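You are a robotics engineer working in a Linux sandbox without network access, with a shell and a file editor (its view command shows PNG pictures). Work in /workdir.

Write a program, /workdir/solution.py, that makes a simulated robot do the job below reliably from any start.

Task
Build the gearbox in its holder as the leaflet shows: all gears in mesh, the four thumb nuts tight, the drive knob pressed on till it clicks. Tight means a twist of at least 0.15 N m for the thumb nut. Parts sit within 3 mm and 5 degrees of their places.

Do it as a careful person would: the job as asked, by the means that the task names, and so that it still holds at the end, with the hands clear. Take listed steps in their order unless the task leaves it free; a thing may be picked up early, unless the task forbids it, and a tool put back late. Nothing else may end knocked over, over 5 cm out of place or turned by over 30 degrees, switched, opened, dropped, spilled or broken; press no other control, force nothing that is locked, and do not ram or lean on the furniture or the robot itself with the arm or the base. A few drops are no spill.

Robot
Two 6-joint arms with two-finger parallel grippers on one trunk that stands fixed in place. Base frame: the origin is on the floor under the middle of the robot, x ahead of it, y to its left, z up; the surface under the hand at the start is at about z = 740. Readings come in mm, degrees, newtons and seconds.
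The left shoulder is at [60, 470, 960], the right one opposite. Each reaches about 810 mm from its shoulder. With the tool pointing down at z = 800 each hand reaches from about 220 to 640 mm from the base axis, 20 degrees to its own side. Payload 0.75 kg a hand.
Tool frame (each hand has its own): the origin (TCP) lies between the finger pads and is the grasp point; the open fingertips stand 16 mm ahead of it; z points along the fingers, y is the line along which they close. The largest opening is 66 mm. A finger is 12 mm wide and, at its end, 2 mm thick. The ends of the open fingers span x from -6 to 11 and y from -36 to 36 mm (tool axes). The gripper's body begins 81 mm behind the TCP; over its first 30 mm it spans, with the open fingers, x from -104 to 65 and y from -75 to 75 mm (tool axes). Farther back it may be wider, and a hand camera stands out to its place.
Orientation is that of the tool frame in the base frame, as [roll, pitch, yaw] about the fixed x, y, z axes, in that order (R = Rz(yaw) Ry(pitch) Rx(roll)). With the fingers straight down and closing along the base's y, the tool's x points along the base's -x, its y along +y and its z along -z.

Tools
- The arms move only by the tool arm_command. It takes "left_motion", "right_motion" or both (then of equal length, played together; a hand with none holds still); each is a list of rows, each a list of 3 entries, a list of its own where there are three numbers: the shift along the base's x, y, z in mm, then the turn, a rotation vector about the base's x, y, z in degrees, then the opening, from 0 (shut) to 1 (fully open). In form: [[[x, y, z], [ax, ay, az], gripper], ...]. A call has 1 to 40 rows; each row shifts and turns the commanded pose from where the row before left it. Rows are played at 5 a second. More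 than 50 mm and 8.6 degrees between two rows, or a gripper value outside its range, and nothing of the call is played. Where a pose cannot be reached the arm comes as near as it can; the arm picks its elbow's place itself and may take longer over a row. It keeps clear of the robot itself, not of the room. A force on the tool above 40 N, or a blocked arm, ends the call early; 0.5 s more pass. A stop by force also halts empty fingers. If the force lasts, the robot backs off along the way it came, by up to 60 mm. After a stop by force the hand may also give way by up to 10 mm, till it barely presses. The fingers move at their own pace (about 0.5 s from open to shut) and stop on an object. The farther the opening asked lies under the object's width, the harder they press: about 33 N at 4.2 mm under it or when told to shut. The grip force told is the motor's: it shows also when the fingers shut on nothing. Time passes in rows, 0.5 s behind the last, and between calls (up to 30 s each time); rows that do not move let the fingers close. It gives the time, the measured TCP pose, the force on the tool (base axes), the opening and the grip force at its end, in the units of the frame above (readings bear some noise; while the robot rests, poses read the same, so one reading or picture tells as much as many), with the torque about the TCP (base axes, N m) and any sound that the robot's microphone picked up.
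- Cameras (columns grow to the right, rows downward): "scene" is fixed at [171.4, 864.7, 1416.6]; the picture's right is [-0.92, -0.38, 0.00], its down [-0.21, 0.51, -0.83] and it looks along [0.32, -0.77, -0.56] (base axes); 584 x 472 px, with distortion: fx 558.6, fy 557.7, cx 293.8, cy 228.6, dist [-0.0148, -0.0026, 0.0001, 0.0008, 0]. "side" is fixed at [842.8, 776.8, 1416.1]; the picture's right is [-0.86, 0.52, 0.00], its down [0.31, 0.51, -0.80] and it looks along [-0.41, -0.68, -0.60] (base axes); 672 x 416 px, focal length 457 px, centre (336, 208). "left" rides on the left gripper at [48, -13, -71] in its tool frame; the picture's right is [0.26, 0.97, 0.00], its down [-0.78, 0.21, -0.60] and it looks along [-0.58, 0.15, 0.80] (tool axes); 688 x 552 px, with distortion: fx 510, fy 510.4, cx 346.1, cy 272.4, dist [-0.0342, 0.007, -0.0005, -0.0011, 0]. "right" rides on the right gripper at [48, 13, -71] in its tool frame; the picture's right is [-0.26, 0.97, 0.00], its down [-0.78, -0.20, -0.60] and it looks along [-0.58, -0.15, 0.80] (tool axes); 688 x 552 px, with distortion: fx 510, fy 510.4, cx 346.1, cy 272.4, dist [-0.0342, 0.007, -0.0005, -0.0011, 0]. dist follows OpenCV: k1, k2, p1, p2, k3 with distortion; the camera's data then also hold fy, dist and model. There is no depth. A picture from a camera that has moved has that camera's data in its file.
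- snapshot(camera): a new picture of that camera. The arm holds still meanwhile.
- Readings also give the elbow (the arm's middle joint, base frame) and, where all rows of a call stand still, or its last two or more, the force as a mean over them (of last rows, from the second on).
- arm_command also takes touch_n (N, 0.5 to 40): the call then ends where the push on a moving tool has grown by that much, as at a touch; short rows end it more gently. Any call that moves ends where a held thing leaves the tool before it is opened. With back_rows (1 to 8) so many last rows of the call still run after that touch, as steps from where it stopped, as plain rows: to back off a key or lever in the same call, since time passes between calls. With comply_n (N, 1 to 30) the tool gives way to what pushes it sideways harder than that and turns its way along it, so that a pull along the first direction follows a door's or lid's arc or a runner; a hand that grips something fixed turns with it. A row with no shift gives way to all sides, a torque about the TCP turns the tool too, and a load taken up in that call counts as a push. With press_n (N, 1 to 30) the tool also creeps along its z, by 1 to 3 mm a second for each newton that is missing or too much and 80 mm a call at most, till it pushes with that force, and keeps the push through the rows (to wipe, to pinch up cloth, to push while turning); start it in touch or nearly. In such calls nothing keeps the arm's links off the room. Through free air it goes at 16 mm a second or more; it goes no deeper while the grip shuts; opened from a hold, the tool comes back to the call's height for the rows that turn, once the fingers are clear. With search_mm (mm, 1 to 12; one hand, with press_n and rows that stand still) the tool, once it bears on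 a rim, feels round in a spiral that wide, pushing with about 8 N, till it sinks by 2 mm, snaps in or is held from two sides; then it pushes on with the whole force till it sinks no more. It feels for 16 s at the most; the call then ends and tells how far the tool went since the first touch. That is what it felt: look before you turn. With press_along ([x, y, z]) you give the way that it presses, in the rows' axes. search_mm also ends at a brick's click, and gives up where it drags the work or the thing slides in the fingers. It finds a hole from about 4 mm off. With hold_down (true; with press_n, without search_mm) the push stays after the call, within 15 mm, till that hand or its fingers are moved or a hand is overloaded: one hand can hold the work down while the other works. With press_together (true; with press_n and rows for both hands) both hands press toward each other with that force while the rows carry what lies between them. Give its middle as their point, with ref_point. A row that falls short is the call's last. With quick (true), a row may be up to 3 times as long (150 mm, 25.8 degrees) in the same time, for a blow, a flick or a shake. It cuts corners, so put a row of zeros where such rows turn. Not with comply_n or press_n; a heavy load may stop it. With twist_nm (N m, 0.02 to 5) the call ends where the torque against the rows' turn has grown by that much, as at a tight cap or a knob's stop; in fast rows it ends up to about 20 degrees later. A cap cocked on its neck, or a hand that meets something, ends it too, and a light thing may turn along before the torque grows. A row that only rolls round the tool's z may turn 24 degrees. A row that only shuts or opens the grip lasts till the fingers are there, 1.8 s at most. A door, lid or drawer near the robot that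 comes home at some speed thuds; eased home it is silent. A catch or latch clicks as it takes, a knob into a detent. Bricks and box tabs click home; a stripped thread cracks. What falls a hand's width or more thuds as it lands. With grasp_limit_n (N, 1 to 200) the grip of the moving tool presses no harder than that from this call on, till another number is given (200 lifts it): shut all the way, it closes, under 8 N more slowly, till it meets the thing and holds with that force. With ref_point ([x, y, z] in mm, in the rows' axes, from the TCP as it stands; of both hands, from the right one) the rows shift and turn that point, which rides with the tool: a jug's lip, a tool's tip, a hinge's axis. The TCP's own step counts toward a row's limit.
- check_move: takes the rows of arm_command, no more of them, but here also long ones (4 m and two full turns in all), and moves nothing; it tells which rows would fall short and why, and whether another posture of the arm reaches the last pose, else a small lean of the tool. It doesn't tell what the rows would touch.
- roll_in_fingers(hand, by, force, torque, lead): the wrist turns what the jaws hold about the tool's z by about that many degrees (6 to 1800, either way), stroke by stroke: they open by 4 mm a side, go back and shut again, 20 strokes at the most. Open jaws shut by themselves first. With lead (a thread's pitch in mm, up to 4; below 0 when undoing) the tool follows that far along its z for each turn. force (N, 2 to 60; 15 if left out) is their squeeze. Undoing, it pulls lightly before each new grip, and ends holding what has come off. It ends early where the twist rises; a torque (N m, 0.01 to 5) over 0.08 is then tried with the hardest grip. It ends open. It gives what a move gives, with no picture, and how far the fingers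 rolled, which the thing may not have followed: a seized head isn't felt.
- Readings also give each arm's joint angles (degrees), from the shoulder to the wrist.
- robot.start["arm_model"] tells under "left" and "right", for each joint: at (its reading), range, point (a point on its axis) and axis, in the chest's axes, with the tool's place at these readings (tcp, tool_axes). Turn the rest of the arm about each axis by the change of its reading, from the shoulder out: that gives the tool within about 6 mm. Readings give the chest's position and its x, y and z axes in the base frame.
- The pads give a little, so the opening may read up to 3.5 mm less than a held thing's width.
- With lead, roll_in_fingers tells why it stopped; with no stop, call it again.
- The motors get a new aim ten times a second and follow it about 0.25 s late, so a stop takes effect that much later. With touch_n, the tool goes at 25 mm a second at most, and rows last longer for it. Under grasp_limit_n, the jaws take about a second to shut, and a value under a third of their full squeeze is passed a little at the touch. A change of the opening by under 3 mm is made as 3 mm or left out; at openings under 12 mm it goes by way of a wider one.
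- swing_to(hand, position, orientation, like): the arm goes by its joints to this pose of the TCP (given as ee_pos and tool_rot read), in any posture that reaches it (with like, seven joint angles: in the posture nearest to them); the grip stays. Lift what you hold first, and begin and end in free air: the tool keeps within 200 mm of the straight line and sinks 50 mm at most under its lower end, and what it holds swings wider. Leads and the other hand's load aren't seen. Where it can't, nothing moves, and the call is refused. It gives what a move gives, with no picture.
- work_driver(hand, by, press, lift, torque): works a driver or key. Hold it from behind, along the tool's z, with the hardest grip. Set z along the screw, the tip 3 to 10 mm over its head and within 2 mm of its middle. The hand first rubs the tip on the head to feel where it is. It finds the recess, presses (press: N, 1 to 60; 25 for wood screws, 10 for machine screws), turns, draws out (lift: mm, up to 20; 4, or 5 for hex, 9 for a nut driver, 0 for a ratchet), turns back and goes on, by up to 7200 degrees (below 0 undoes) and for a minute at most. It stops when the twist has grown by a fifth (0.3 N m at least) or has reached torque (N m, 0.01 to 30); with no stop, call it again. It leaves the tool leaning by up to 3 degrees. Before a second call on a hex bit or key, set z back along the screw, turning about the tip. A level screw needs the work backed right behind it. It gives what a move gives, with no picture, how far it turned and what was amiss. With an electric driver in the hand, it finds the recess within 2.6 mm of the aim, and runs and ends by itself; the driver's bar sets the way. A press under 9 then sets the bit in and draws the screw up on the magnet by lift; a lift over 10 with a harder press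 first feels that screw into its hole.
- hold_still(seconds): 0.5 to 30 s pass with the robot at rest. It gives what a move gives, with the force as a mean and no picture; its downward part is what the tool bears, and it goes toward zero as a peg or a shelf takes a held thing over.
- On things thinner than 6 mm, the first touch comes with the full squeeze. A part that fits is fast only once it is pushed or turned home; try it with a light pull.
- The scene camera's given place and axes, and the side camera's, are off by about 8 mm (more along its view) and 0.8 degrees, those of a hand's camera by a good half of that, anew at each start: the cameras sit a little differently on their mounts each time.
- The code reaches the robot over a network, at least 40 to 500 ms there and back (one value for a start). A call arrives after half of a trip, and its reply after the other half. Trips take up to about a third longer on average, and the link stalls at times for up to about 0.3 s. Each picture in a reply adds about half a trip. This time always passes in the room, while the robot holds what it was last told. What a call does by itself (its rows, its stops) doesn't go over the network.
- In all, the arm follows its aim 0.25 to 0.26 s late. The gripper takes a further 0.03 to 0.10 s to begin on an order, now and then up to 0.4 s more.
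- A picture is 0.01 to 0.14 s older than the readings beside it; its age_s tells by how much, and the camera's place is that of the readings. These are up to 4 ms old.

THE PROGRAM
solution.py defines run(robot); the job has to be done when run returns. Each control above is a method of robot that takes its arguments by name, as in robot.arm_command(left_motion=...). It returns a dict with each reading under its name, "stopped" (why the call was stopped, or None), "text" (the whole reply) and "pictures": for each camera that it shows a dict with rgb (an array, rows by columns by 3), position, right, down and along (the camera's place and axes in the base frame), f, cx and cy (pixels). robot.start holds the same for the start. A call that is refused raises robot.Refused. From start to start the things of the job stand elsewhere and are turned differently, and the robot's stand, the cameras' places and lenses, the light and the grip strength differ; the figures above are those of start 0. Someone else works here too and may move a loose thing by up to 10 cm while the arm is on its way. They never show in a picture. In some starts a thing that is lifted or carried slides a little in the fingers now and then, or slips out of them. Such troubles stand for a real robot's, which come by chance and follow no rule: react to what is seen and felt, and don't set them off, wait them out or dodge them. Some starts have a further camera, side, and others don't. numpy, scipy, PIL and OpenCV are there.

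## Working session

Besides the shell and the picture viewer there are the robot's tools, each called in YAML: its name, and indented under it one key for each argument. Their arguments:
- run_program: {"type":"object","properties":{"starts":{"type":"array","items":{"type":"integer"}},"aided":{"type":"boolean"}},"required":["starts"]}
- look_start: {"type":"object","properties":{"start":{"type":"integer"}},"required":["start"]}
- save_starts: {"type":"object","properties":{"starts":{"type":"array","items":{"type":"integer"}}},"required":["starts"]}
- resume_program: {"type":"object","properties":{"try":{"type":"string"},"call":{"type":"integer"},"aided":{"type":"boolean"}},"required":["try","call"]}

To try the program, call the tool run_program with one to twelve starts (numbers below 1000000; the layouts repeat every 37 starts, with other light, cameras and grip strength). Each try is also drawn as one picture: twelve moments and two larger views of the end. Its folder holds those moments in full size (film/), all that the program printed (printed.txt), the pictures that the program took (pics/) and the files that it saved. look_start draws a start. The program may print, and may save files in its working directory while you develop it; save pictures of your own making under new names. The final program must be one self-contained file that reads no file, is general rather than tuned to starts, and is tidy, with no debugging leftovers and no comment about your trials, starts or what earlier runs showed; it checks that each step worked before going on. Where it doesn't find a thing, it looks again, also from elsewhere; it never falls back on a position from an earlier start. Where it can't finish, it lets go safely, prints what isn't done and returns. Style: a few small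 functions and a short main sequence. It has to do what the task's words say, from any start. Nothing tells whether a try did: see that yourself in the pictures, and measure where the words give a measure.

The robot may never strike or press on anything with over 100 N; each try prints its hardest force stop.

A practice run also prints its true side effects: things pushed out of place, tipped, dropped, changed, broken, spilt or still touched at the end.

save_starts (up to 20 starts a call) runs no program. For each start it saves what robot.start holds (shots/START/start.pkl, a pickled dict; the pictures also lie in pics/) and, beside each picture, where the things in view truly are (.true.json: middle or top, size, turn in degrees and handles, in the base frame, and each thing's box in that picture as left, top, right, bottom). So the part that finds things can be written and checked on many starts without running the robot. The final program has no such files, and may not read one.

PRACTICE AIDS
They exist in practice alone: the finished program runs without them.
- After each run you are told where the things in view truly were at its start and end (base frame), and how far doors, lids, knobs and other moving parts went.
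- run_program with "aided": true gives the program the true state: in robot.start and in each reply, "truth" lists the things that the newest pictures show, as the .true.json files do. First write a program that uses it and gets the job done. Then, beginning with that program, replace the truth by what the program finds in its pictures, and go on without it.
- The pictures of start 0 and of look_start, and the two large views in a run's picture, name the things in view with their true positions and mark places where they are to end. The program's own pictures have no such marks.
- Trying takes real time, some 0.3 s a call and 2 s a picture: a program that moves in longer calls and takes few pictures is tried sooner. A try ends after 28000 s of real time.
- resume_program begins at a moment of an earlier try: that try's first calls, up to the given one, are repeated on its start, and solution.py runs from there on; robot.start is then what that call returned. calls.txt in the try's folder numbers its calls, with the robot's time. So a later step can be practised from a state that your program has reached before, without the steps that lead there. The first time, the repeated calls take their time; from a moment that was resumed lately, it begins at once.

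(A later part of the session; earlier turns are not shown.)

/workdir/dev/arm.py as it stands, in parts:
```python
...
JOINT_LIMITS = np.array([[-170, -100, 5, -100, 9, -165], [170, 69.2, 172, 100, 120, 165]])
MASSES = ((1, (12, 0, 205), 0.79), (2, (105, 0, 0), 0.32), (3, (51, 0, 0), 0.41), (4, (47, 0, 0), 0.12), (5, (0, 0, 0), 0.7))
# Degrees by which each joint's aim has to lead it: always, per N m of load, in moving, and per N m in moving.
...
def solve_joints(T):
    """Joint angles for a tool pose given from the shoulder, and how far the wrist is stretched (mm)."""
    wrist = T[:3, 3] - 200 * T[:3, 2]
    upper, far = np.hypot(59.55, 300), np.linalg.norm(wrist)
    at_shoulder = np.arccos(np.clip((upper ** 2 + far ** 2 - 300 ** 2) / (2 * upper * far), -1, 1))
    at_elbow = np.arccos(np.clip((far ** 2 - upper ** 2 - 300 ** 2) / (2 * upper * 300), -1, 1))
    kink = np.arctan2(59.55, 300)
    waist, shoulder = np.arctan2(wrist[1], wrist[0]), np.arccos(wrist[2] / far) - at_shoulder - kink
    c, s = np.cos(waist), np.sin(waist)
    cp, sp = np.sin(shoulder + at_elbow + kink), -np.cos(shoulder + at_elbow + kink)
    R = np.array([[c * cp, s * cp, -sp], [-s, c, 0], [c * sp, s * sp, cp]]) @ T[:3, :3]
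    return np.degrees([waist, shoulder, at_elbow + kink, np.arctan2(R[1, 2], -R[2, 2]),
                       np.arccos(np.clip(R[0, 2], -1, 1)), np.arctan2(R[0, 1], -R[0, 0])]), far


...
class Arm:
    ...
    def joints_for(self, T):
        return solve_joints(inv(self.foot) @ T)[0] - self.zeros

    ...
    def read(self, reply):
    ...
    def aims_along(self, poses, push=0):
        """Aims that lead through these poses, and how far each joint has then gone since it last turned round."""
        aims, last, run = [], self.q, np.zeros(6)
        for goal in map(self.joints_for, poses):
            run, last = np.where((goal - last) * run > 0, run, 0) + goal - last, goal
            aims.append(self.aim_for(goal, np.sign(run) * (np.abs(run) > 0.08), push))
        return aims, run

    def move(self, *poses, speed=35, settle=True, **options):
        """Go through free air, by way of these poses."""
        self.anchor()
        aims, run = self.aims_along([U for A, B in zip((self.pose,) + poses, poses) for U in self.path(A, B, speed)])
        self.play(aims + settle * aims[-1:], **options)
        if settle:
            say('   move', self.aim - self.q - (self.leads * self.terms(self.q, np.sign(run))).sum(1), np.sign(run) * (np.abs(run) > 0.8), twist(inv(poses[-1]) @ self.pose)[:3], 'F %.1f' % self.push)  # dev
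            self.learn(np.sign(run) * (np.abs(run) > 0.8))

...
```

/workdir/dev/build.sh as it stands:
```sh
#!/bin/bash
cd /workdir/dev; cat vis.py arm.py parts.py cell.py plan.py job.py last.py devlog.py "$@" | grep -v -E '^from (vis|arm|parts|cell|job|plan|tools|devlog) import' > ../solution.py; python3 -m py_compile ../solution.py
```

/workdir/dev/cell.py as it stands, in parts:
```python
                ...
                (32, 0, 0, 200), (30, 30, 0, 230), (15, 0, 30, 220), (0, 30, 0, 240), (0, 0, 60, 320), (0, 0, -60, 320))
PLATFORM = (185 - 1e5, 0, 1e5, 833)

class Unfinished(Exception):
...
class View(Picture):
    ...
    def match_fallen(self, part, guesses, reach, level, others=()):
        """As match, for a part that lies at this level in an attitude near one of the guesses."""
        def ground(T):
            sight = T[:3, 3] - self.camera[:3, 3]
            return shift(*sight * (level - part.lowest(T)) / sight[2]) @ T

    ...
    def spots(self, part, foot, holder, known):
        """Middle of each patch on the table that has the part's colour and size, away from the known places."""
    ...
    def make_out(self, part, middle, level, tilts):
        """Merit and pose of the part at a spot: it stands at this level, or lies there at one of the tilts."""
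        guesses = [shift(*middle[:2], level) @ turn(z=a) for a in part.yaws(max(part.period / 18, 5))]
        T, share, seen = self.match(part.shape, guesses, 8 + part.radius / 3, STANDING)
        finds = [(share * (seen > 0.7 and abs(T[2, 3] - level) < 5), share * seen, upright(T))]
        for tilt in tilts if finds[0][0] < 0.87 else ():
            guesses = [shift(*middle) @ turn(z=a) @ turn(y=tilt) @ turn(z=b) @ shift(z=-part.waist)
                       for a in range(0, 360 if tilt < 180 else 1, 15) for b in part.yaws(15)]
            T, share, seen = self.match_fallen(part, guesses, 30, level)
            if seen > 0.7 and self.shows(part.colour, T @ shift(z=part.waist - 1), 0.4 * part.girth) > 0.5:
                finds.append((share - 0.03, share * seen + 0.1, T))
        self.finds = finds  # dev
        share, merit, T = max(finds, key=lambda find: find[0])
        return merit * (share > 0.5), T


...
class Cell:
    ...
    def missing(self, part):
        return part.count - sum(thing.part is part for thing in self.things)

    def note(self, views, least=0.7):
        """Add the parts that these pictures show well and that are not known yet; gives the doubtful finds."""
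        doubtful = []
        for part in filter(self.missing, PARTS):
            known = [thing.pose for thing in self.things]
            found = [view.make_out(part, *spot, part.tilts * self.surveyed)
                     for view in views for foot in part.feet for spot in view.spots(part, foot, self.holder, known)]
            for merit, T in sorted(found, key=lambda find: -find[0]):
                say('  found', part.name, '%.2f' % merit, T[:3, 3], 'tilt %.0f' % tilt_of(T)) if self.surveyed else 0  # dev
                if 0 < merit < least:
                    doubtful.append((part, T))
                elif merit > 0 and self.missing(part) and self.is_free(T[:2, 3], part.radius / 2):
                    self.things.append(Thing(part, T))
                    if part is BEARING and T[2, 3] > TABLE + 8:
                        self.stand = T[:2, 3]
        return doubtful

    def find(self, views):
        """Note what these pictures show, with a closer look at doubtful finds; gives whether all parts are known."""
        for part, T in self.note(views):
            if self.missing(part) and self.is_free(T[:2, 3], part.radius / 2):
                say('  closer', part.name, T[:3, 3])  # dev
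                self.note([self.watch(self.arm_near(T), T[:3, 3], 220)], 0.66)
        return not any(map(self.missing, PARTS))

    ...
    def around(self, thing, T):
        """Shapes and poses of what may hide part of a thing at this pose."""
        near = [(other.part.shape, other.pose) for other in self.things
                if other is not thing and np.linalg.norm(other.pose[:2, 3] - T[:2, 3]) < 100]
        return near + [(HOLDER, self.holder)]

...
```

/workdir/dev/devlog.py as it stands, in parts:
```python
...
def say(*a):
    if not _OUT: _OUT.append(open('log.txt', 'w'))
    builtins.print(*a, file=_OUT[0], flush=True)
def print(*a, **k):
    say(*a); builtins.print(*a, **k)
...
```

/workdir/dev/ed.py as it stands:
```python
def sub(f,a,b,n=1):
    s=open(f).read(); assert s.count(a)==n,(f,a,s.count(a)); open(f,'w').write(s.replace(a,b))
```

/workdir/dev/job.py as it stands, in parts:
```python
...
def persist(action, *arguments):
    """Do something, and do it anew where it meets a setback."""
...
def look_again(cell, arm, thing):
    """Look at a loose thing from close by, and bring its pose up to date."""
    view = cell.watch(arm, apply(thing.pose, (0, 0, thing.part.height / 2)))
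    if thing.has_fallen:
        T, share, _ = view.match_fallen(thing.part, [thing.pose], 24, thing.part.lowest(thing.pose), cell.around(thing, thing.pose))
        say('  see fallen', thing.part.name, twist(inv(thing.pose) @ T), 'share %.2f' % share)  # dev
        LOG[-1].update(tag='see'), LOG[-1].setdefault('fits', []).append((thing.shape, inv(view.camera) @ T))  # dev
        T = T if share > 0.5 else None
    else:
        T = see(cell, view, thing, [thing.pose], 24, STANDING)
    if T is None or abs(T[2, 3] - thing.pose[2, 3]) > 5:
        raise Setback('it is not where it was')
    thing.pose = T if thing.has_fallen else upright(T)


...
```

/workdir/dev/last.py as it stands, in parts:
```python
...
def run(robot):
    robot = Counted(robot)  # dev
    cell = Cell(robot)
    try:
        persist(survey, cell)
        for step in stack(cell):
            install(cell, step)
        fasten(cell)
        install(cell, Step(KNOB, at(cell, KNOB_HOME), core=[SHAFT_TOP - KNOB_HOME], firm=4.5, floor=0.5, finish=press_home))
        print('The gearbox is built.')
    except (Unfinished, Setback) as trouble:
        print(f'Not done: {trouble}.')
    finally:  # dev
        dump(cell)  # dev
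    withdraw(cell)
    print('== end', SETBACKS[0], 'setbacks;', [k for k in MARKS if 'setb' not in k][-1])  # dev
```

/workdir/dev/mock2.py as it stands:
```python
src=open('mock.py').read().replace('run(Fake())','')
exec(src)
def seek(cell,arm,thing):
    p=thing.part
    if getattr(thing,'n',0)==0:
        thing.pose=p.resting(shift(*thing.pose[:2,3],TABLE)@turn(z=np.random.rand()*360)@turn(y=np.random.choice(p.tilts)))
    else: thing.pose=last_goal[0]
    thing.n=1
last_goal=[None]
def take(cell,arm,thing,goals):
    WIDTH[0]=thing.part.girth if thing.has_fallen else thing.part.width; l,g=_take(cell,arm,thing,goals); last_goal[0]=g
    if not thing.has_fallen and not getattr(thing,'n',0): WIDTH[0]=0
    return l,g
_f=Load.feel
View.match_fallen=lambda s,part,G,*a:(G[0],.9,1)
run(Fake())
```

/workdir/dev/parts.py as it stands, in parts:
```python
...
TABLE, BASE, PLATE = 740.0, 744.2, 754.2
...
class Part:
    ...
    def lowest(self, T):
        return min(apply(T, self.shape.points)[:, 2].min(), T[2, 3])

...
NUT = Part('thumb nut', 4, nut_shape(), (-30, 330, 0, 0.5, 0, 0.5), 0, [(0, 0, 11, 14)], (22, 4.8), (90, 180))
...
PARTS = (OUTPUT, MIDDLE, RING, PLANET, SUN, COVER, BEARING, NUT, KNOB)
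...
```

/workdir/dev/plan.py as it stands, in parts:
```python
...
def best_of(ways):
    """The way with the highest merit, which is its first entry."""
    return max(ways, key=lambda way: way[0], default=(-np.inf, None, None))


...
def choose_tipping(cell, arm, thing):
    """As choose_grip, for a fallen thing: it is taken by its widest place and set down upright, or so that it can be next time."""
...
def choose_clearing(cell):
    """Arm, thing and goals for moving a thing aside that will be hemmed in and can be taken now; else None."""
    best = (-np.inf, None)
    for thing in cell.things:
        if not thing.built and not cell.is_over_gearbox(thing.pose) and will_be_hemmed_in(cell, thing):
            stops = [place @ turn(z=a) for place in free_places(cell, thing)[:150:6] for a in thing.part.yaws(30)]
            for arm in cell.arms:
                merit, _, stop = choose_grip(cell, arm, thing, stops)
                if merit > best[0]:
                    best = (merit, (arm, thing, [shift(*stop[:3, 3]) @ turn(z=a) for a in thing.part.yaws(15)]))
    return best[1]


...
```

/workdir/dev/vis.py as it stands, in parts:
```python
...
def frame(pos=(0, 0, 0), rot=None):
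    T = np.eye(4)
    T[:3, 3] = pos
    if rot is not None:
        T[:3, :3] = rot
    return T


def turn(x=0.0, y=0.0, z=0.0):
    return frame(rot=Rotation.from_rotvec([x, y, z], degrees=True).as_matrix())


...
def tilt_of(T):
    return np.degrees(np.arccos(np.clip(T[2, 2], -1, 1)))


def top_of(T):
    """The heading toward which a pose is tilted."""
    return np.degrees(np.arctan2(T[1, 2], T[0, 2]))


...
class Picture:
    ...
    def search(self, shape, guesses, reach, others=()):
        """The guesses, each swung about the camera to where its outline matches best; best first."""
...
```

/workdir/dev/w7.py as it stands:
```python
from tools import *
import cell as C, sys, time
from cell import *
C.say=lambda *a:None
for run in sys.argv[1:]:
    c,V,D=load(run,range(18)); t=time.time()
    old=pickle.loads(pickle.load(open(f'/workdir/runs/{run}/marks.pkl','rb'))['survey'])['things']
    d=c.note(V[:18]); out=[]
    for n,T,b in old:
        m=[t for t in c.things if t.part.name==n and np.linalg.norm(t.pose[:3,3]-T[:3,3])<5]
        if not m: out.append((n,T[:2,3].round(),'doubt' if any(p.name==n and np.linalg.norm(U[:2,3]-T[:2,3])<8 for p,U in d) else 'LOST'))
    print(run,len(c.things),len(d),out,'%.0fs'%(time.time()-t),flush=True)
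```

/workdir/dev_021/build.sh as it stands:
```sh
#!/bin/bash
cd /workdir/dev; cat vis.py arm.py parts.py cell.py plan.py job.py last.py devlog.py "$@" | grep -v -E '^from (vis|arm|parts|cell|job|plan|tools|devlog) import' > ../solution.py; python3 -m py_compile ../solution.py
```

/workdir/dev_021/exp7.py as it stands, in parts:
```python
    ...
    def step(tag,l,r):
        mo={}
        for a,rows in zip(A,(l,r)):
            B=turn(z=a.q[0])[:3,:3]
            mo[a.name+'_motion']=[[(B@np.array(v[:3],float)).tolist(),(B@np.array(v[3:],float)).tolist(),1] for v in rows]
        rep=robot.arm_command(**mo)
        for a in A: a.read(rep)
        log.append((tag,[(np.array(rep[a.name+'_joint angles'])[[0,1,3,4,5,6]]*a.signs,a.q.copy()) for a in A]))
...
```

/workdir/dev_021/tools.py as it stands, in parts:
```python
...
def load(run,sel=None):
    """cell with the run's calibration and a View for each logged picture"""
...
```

```bash
cd /workdir/dev; cat > e34.py <<'EOF'
from ed import sub
sub('arm.py','''    upper, far = np.hypot(59.55, 300), np.linalg.norm(wrist)
    at_shoulder = np.arccos(np.clip((upper ** 2 + far ** 2 - 300 ** 2) / (2 * upper * far), -1, 1))
    at_elbow = np.arccos(np.clip((far ** 2 - upper ** 2 - 300 ** 2) / (2 * upper * 300), -1, 1))
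''','''    upper, far = np.hypot(59.55, 300), np.linalg.norm(wrist)
    span = np.clip(far, 10, 603)
    at_shoulder = np.arccos((upper ** 2 + span ** 2 - 300 ** 2) / (2 * upper * span))
    at_elbow = np.arccos((span ** 2 - upper ** 2 - 300 ** 2) / (2 * upper * 300))
''')
sub('arm.py','''        for goal in map(self.joints_for, poses):
''','''        for goal in (np.minimum(self.joints_for(T), END_STOPS) for T in poses):
''')
sub('arm.py','''MASSES =''','''END_STOPS = np.array([175, 69.5, 178, 175, 122, 175])
MASSES =''')
sub('arm.py','''        if settle:
            say(''','''        if np.abs(self.aim - self.q).max() > (6 if settle else 12):  # it fell short, and the robot has cut the command
            self.anchored = False
            say('   short', self.aim - self.q)  # dev
        elif settle:
            say(''')
sub('cell.py','''                finds.append((share - 0.03, share * seen + 0.1, T))
''','''                finds.append((share - 0.03, min(share * seen + (-0.1 if part is NUT else 0.1), SURE - 0.01), T))
''')
sub('cell.py','''    def note(self, views, least=0.7):''','''    def note(self, views, least=SURE):''')
sub('cell.py','''T[:3, 3], 220)], 0.66)''','''T[:3, 3], 220)], SURE_CLOSE_BY)''')
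sub('cell.py','''PLATFORM =''','''SURE, SURE_CLOSE_BY = 0.7, 0.66
PLATFORM =''')
sub('cell.py','''        def ground(T):
            sight''','''        def ground(T):
            T = frame(T[:3, 3], (turn(z=top_of(T)) @ turn(y=tilt_of(guesses[0]) - tilt_of(T)) @ turn(z=-top_of(T)) @ T)[:3, :3])
            sight''')
sub('job.py','''view.match_fallen(thing.part, [thing.pose], 24, thing.part.lowest(thing.pose), cell.around(thing, thing.pose))''',
 '''view.match_fallen(thing.part, guesses, 24, thing.part.lowest(thing.pose), cell.around(thing, thing.pose))''')
sub('job.py','''    if thing.has_fallen:
        T, share''','''    if thing.has_fallen:
        guesses = [thing.pose @ turn(z=a) for a in (0, -10, 10)]
        T, share''')
sub('job.py','''    for thing in cell.things:
        if thing.has_fallen:
            return max(cell.arms, key=lambda arm: choose_tipping(cell, arm, thing)[0]), thing, [], False
    loose = [thing for thing in cell.things if thing.part is step.part and not thing.built]
    if not loose:
        raise Unfinished(f'no {step.part.name} can be found')
''','''    if cell.missing(step.part) and not cell.loose(step.part):
        persist(find_all, cell)
    merit, arm, thing = best_of((choose_tipping(cell, arm, thing)[0], arm, thing)
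                                for thing in cell.things if thing.has_fallen for arm in cell.arms)
    if merit > -np.inf:
        return arm, thing, [], False
    loose = cell.loose(step.part)
    if not loose:
        raise Unfinished(f'no {step.part.name} is to be had')
''')
sub('cell.py','''    def note(self''','''    def loose(self, part):
        return [thing for thing in self.things if thing.part is part and not thing.built and not thing.has_fallen]

    def note(self''')
sub('plan.py','''        if not thing.built and not cell.is_over''','''        if thing in cell.loose(thing.part) and not cell.is_over''')
sub('last.py','''except (Unfinished, Setback) as trouble:''','''except (Unfinished, Setback, robot.Refused) as trouble:''')
EOF
python3 e34.py; cat > w10.py <<'EOF'
from tools import *
import cell as C, sys, glob, re
from cell import *
C.say=lambda *a:None
# replay the close looks at fallen things
for run in sys.argv[1:]:
    L=open(f'/workdir/runs/{run}/log.txt').read().split('\n'); want=[]
    for i,l in enumerate(L):
        if 'see fallen' in l and L[i+2].startswith('  grip'):
            want.append((int(re.search(r'pic (\d+)',L[i-1]).group(1)),l.split()[2],np.array(re.search(r'\[(.*)\]',L[i+2]).group(1).split(),float),l.split()[-1],L[i+2].split()[-1]))
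    c,V,D=load(run,[w[0] for w in want])
    for k,n,p,sh,t in want:
        part=next(q for q in PARTS if q.name.startswith(n)); v=V[k]
        S=sorted(v.spots(part,TABLE,c.holder,[]),key=lambda m:np.linalg.norm(m[0][:2]-p[:2]))
        if not S: print(run,k,n,'no spot'); continue
        m,T=v.make_out(part,*S[0],part.tilts)
        print(run[4:],k,n,'was',sh,t,'now %.2f t%.0f'%(m,tilt_of(T)),(T[:3,3]-p).round(1),['%.2f'%f[0] for f in v.finds],flush=True)
EOF
python3 w10.py 028_start{2,5,17} > o1.txt 2>&1 & python3 w10.py 028_start{7,26} > o2.txt 2>&1; wait; cat o1.txt o2.txt
```

```text
start2 54 sun was 0.67 104 now 0.69 t104 [ 0.3 -0.2 -0.1] ['0.41', '0.64']
start2 56 sun was 0.78 104 now 0.69 t104 [ 0.3 -0.2 -0.1] ['0.36', '0.75']
start2 61 thumb was 0.94 179 now 0.69 t180 [ 0.3 -0.4 -0.2] ['0.71', '0.56', '0.90']
start2 63 thumb was 0.96 90 now 0.69 t90 [ 0.2 -0.2  0. ] ['0.52', '0.93']
start5 44 drive was 0.85 180 now 0.69 t180 [ 0.   0.  -0.1] ['0.34', '0.35', '0.81']
start5 46 drive was 0.89 90 now 0.69 t90 [-0. -0. -0.] ['0.20', '0.80', '0.31']
start5 55 thumb was 0.96 90 now 0.69 t90 [-0.  0. -0.] ['0.54', '0.90', '0.40']
start5 60 sun was 0.67 106 now 0.69 t104 [ 1.3  0.1 -1.8] ['0.46', '0.75']
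start5 62 sun was 0.76 102 now 0.69 t104 [-0.5  0.5  0.9] ['0.39', '0.73']
start5 67 output was 0.90 48 now 0.69 t48 [-0.   0.   0.1] ['0.39', '0.86', '0.38']
start17 71 thumb was 0.88 179 now 0.62 t0 [ -2.3  -1.4 -14.4] ['0.62', '0.52']
start17 73 thumb was 0.78 85 now 0.68 t90 [-0.6  0.5  0.4] ['0.40', '0.75']
start17 78 drive was 0.89 179 now 0.69 t180 [ 0.1  0.1 -0.2] ['0.38', '0.33', '0.87']
start17 80 drive was 0.88 90 now 0.69 t90 [ 0.  -0.   0.1] ['0.33', '0.84', '0.23']
start17 85 planet was 0.54 92 now 0.67 t90 [-0.1 -0.7 -0.4] ['0.38', '0.54', '0.49', '0.48']
start17 90 sun was 0.58 103 now 0.69 t104 [0.2 0.  0.6] ['0.36', '0.58']
start17 92 sun was 0.58 105 now 0.69 t104 [ 1.   1.3 -1.2] ['0.37', '0.56']
028_start17 94 sun no spot
start17 117 sun was 0.57 108 now 0.69 t104 [ 2.3  1.6 -3.5] ['0.37', '0.59']
start7 44 sun was 0.76 105 now 0.69 t104 [ 0.6 -0.5 -0.7] ['0.39', '0.63']
start7 46 sun was 0.62 116 now 0.69 t104 [ 6.3 -1.2 -9.5] ['0.41', '0.72']
start7 48 sun was 0.68 105 now 0.69 t104 [ 0.6 -0.2 -0.7] ['0.44', '0.66']
start7 53 output was 0.89 126 now 0.69 t124 [ 0.1 -0.2 -0.4] ['0.30', '0.44', '0.86', '0.29']
start7 55 output was 0.83 126 now 0.69 t124 [ 0.5 -0.3 -0.5] ['0.31', '0.47', '0.82', '0.33']
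start7 61 middle was 0.68 56 now 0.69 t55 [ 0.3 -0.3 -0.6] ['0.43', '0.63']
start7 67 drive was 0.83 180 now 0.69 t180 [ 0.1 -0.2 -0. ] ['0.24', '0.41', '0.82']
start7 69 drive was 0.89 90 now 0.69 t90 [ 0.  -0.1 -0. ] ['0.28', '0.85']
start7 74 planet was 0.76 178 now 0.69 t180 [ 0.1  0.  -0.2] ['0.45', '0.47', '0.44', '0.74']
start7 76 planet was 0.79 90 now 0.69 t90 [ 0.1 -0.1 -0.1] ['0.43', '0.75', '0.60', '0.44']
start7 81 thumb was 0.94 179 now 0.00 t0 [ -0.8   1.8 -14.4] ['0.00']
start26 43 output was 0.87 48 now 0.69 t48 [ 0.2 -0.3 -0. ] ['0.27', '0.84', '0.39', '0.28']
start26 49 middle was 0.69 55 now 0.65 t55 [ 0.3 -0.5 -0.2] ['0.40', '0.52']
start26 54 thumb was 0.98 179 now 0.69 t180 [ 0.3 -0.3 -0.2] ['0.76', '0.49', '0.92']
start26 56 thumb was 0.84 89 now 0.69 t90 [ 0.2 -0.2  0.1] ['0.46', '0.79']
start26 64 sun was 0.71 103 now 0.69 t104 [-0.1 -0.2  0.7] ['0.46', '0.66']
start26 66 sun was 0.71 103 now 0.69 t104 [-0.2 -0.7  0.9] ['0.35', '0.73']
start26 71 drive was 0.87 180 now 0.69 t180 [ 0.3 -0.2 -0. ] ['0.21', '0.35', '0.83']
start26 73 drive was 0.96 90 now 0.69 t90 [ 0.3 -0.2 -0.1] ['0.31', '0.94', '0.24']
```

```bash
cd /workdir/dev; python3 - <<'EOF'
from ed import sub
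sub('cell.py','min(share * seen + (-0.1 if part is NUT else 0.1), SURE - 0.01), T))','share * seen + (-0.12 if part is NUT else 0.1), T))')
sub('cell.py','least=SURE)','least=0.7)')
sub('cell.py','SURE_CLOSE_BY)','0.66)')
sub('cell.py','SURE, SURE_CLOSE_BY = 0.7, 0.66\n','')
sub('job.py','T = T if share > 0.5 else None','T = T if share > (0.65 if thing.part is NUT else 0.5) else None')
sub('job.py','''    merit, arm, thing = best_of((choose_tipping(cell, arm, thing)[0], arm, thing)
''','''    merit, arm, thing = best_of((choose_tipping(cell, arm, thing)[0], arm, thing)
''')
EOF
./build.sh exp20.py; (timeout 250 python3 mock2.py 021_start3 3 2>&1 | tail -7) > o1.txt & sleep 2; ./build.sh; timeout 300 python3 mock.py 025_start22 22 2>&1 | tail -5; wait; cat o1.txt; python3 w7.py 025_start19; tail -4 ../solution.py
```

```text
The gearbox is built.
== end 0 setbacks; drive knob 1
== result output carrier 3 picks  STILL FALLEN
== result drive knob 2 picks  
== result middle carrier 2 picks  
== result thumb nut 2 picks  
== result planet gear 2 picks  
== result sun gear 1 picks  
025_start19 18 11 [] 35s
def dump(c, **more):
    log = [{**l, 'fits': [(sh.__dict__, T) for sh, T in l.get('fits', [])]} for l in LOG]
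    pickle.dump(dict(log=log, trace=TRACE, holder=c.holder, cal={a.name: a.errors for a in c.arms}, leads={a.name: a.leads for a in c.arms}, **more), open('log.pkl', 'wb'))
def inject(load): pass
```

```bash
cd /workdir/dev; sed -i 's/\[0, 6\]$/[0, 9]/' devlog.py; head -2 devlog.py; ./build.sh; for b in 021 022 023 024 025; do echo $b $(ls -d ../runs/${b}_* | sed 's/.*start//' | sort -n); done; df -h /workdir | tail -1; du -sh ../runs
```

```text
import pickle, time, os
LOG, TAG, CALLS, TRACE, SETBACKS = [], [''], [0], [], [0, 9]
021 1 2 3 5 6 7 14 27
022 0
023 1 2 3 5 6 7 14 16 18 28 31 36
024 0 1 3 8 9 10 11 13 15 16 17 31
025 19 20 22 23 24 25 26 29 30 32 33 34
/dev/vda        252G  9.2G   72G  12% /
7.1G	../runs
```

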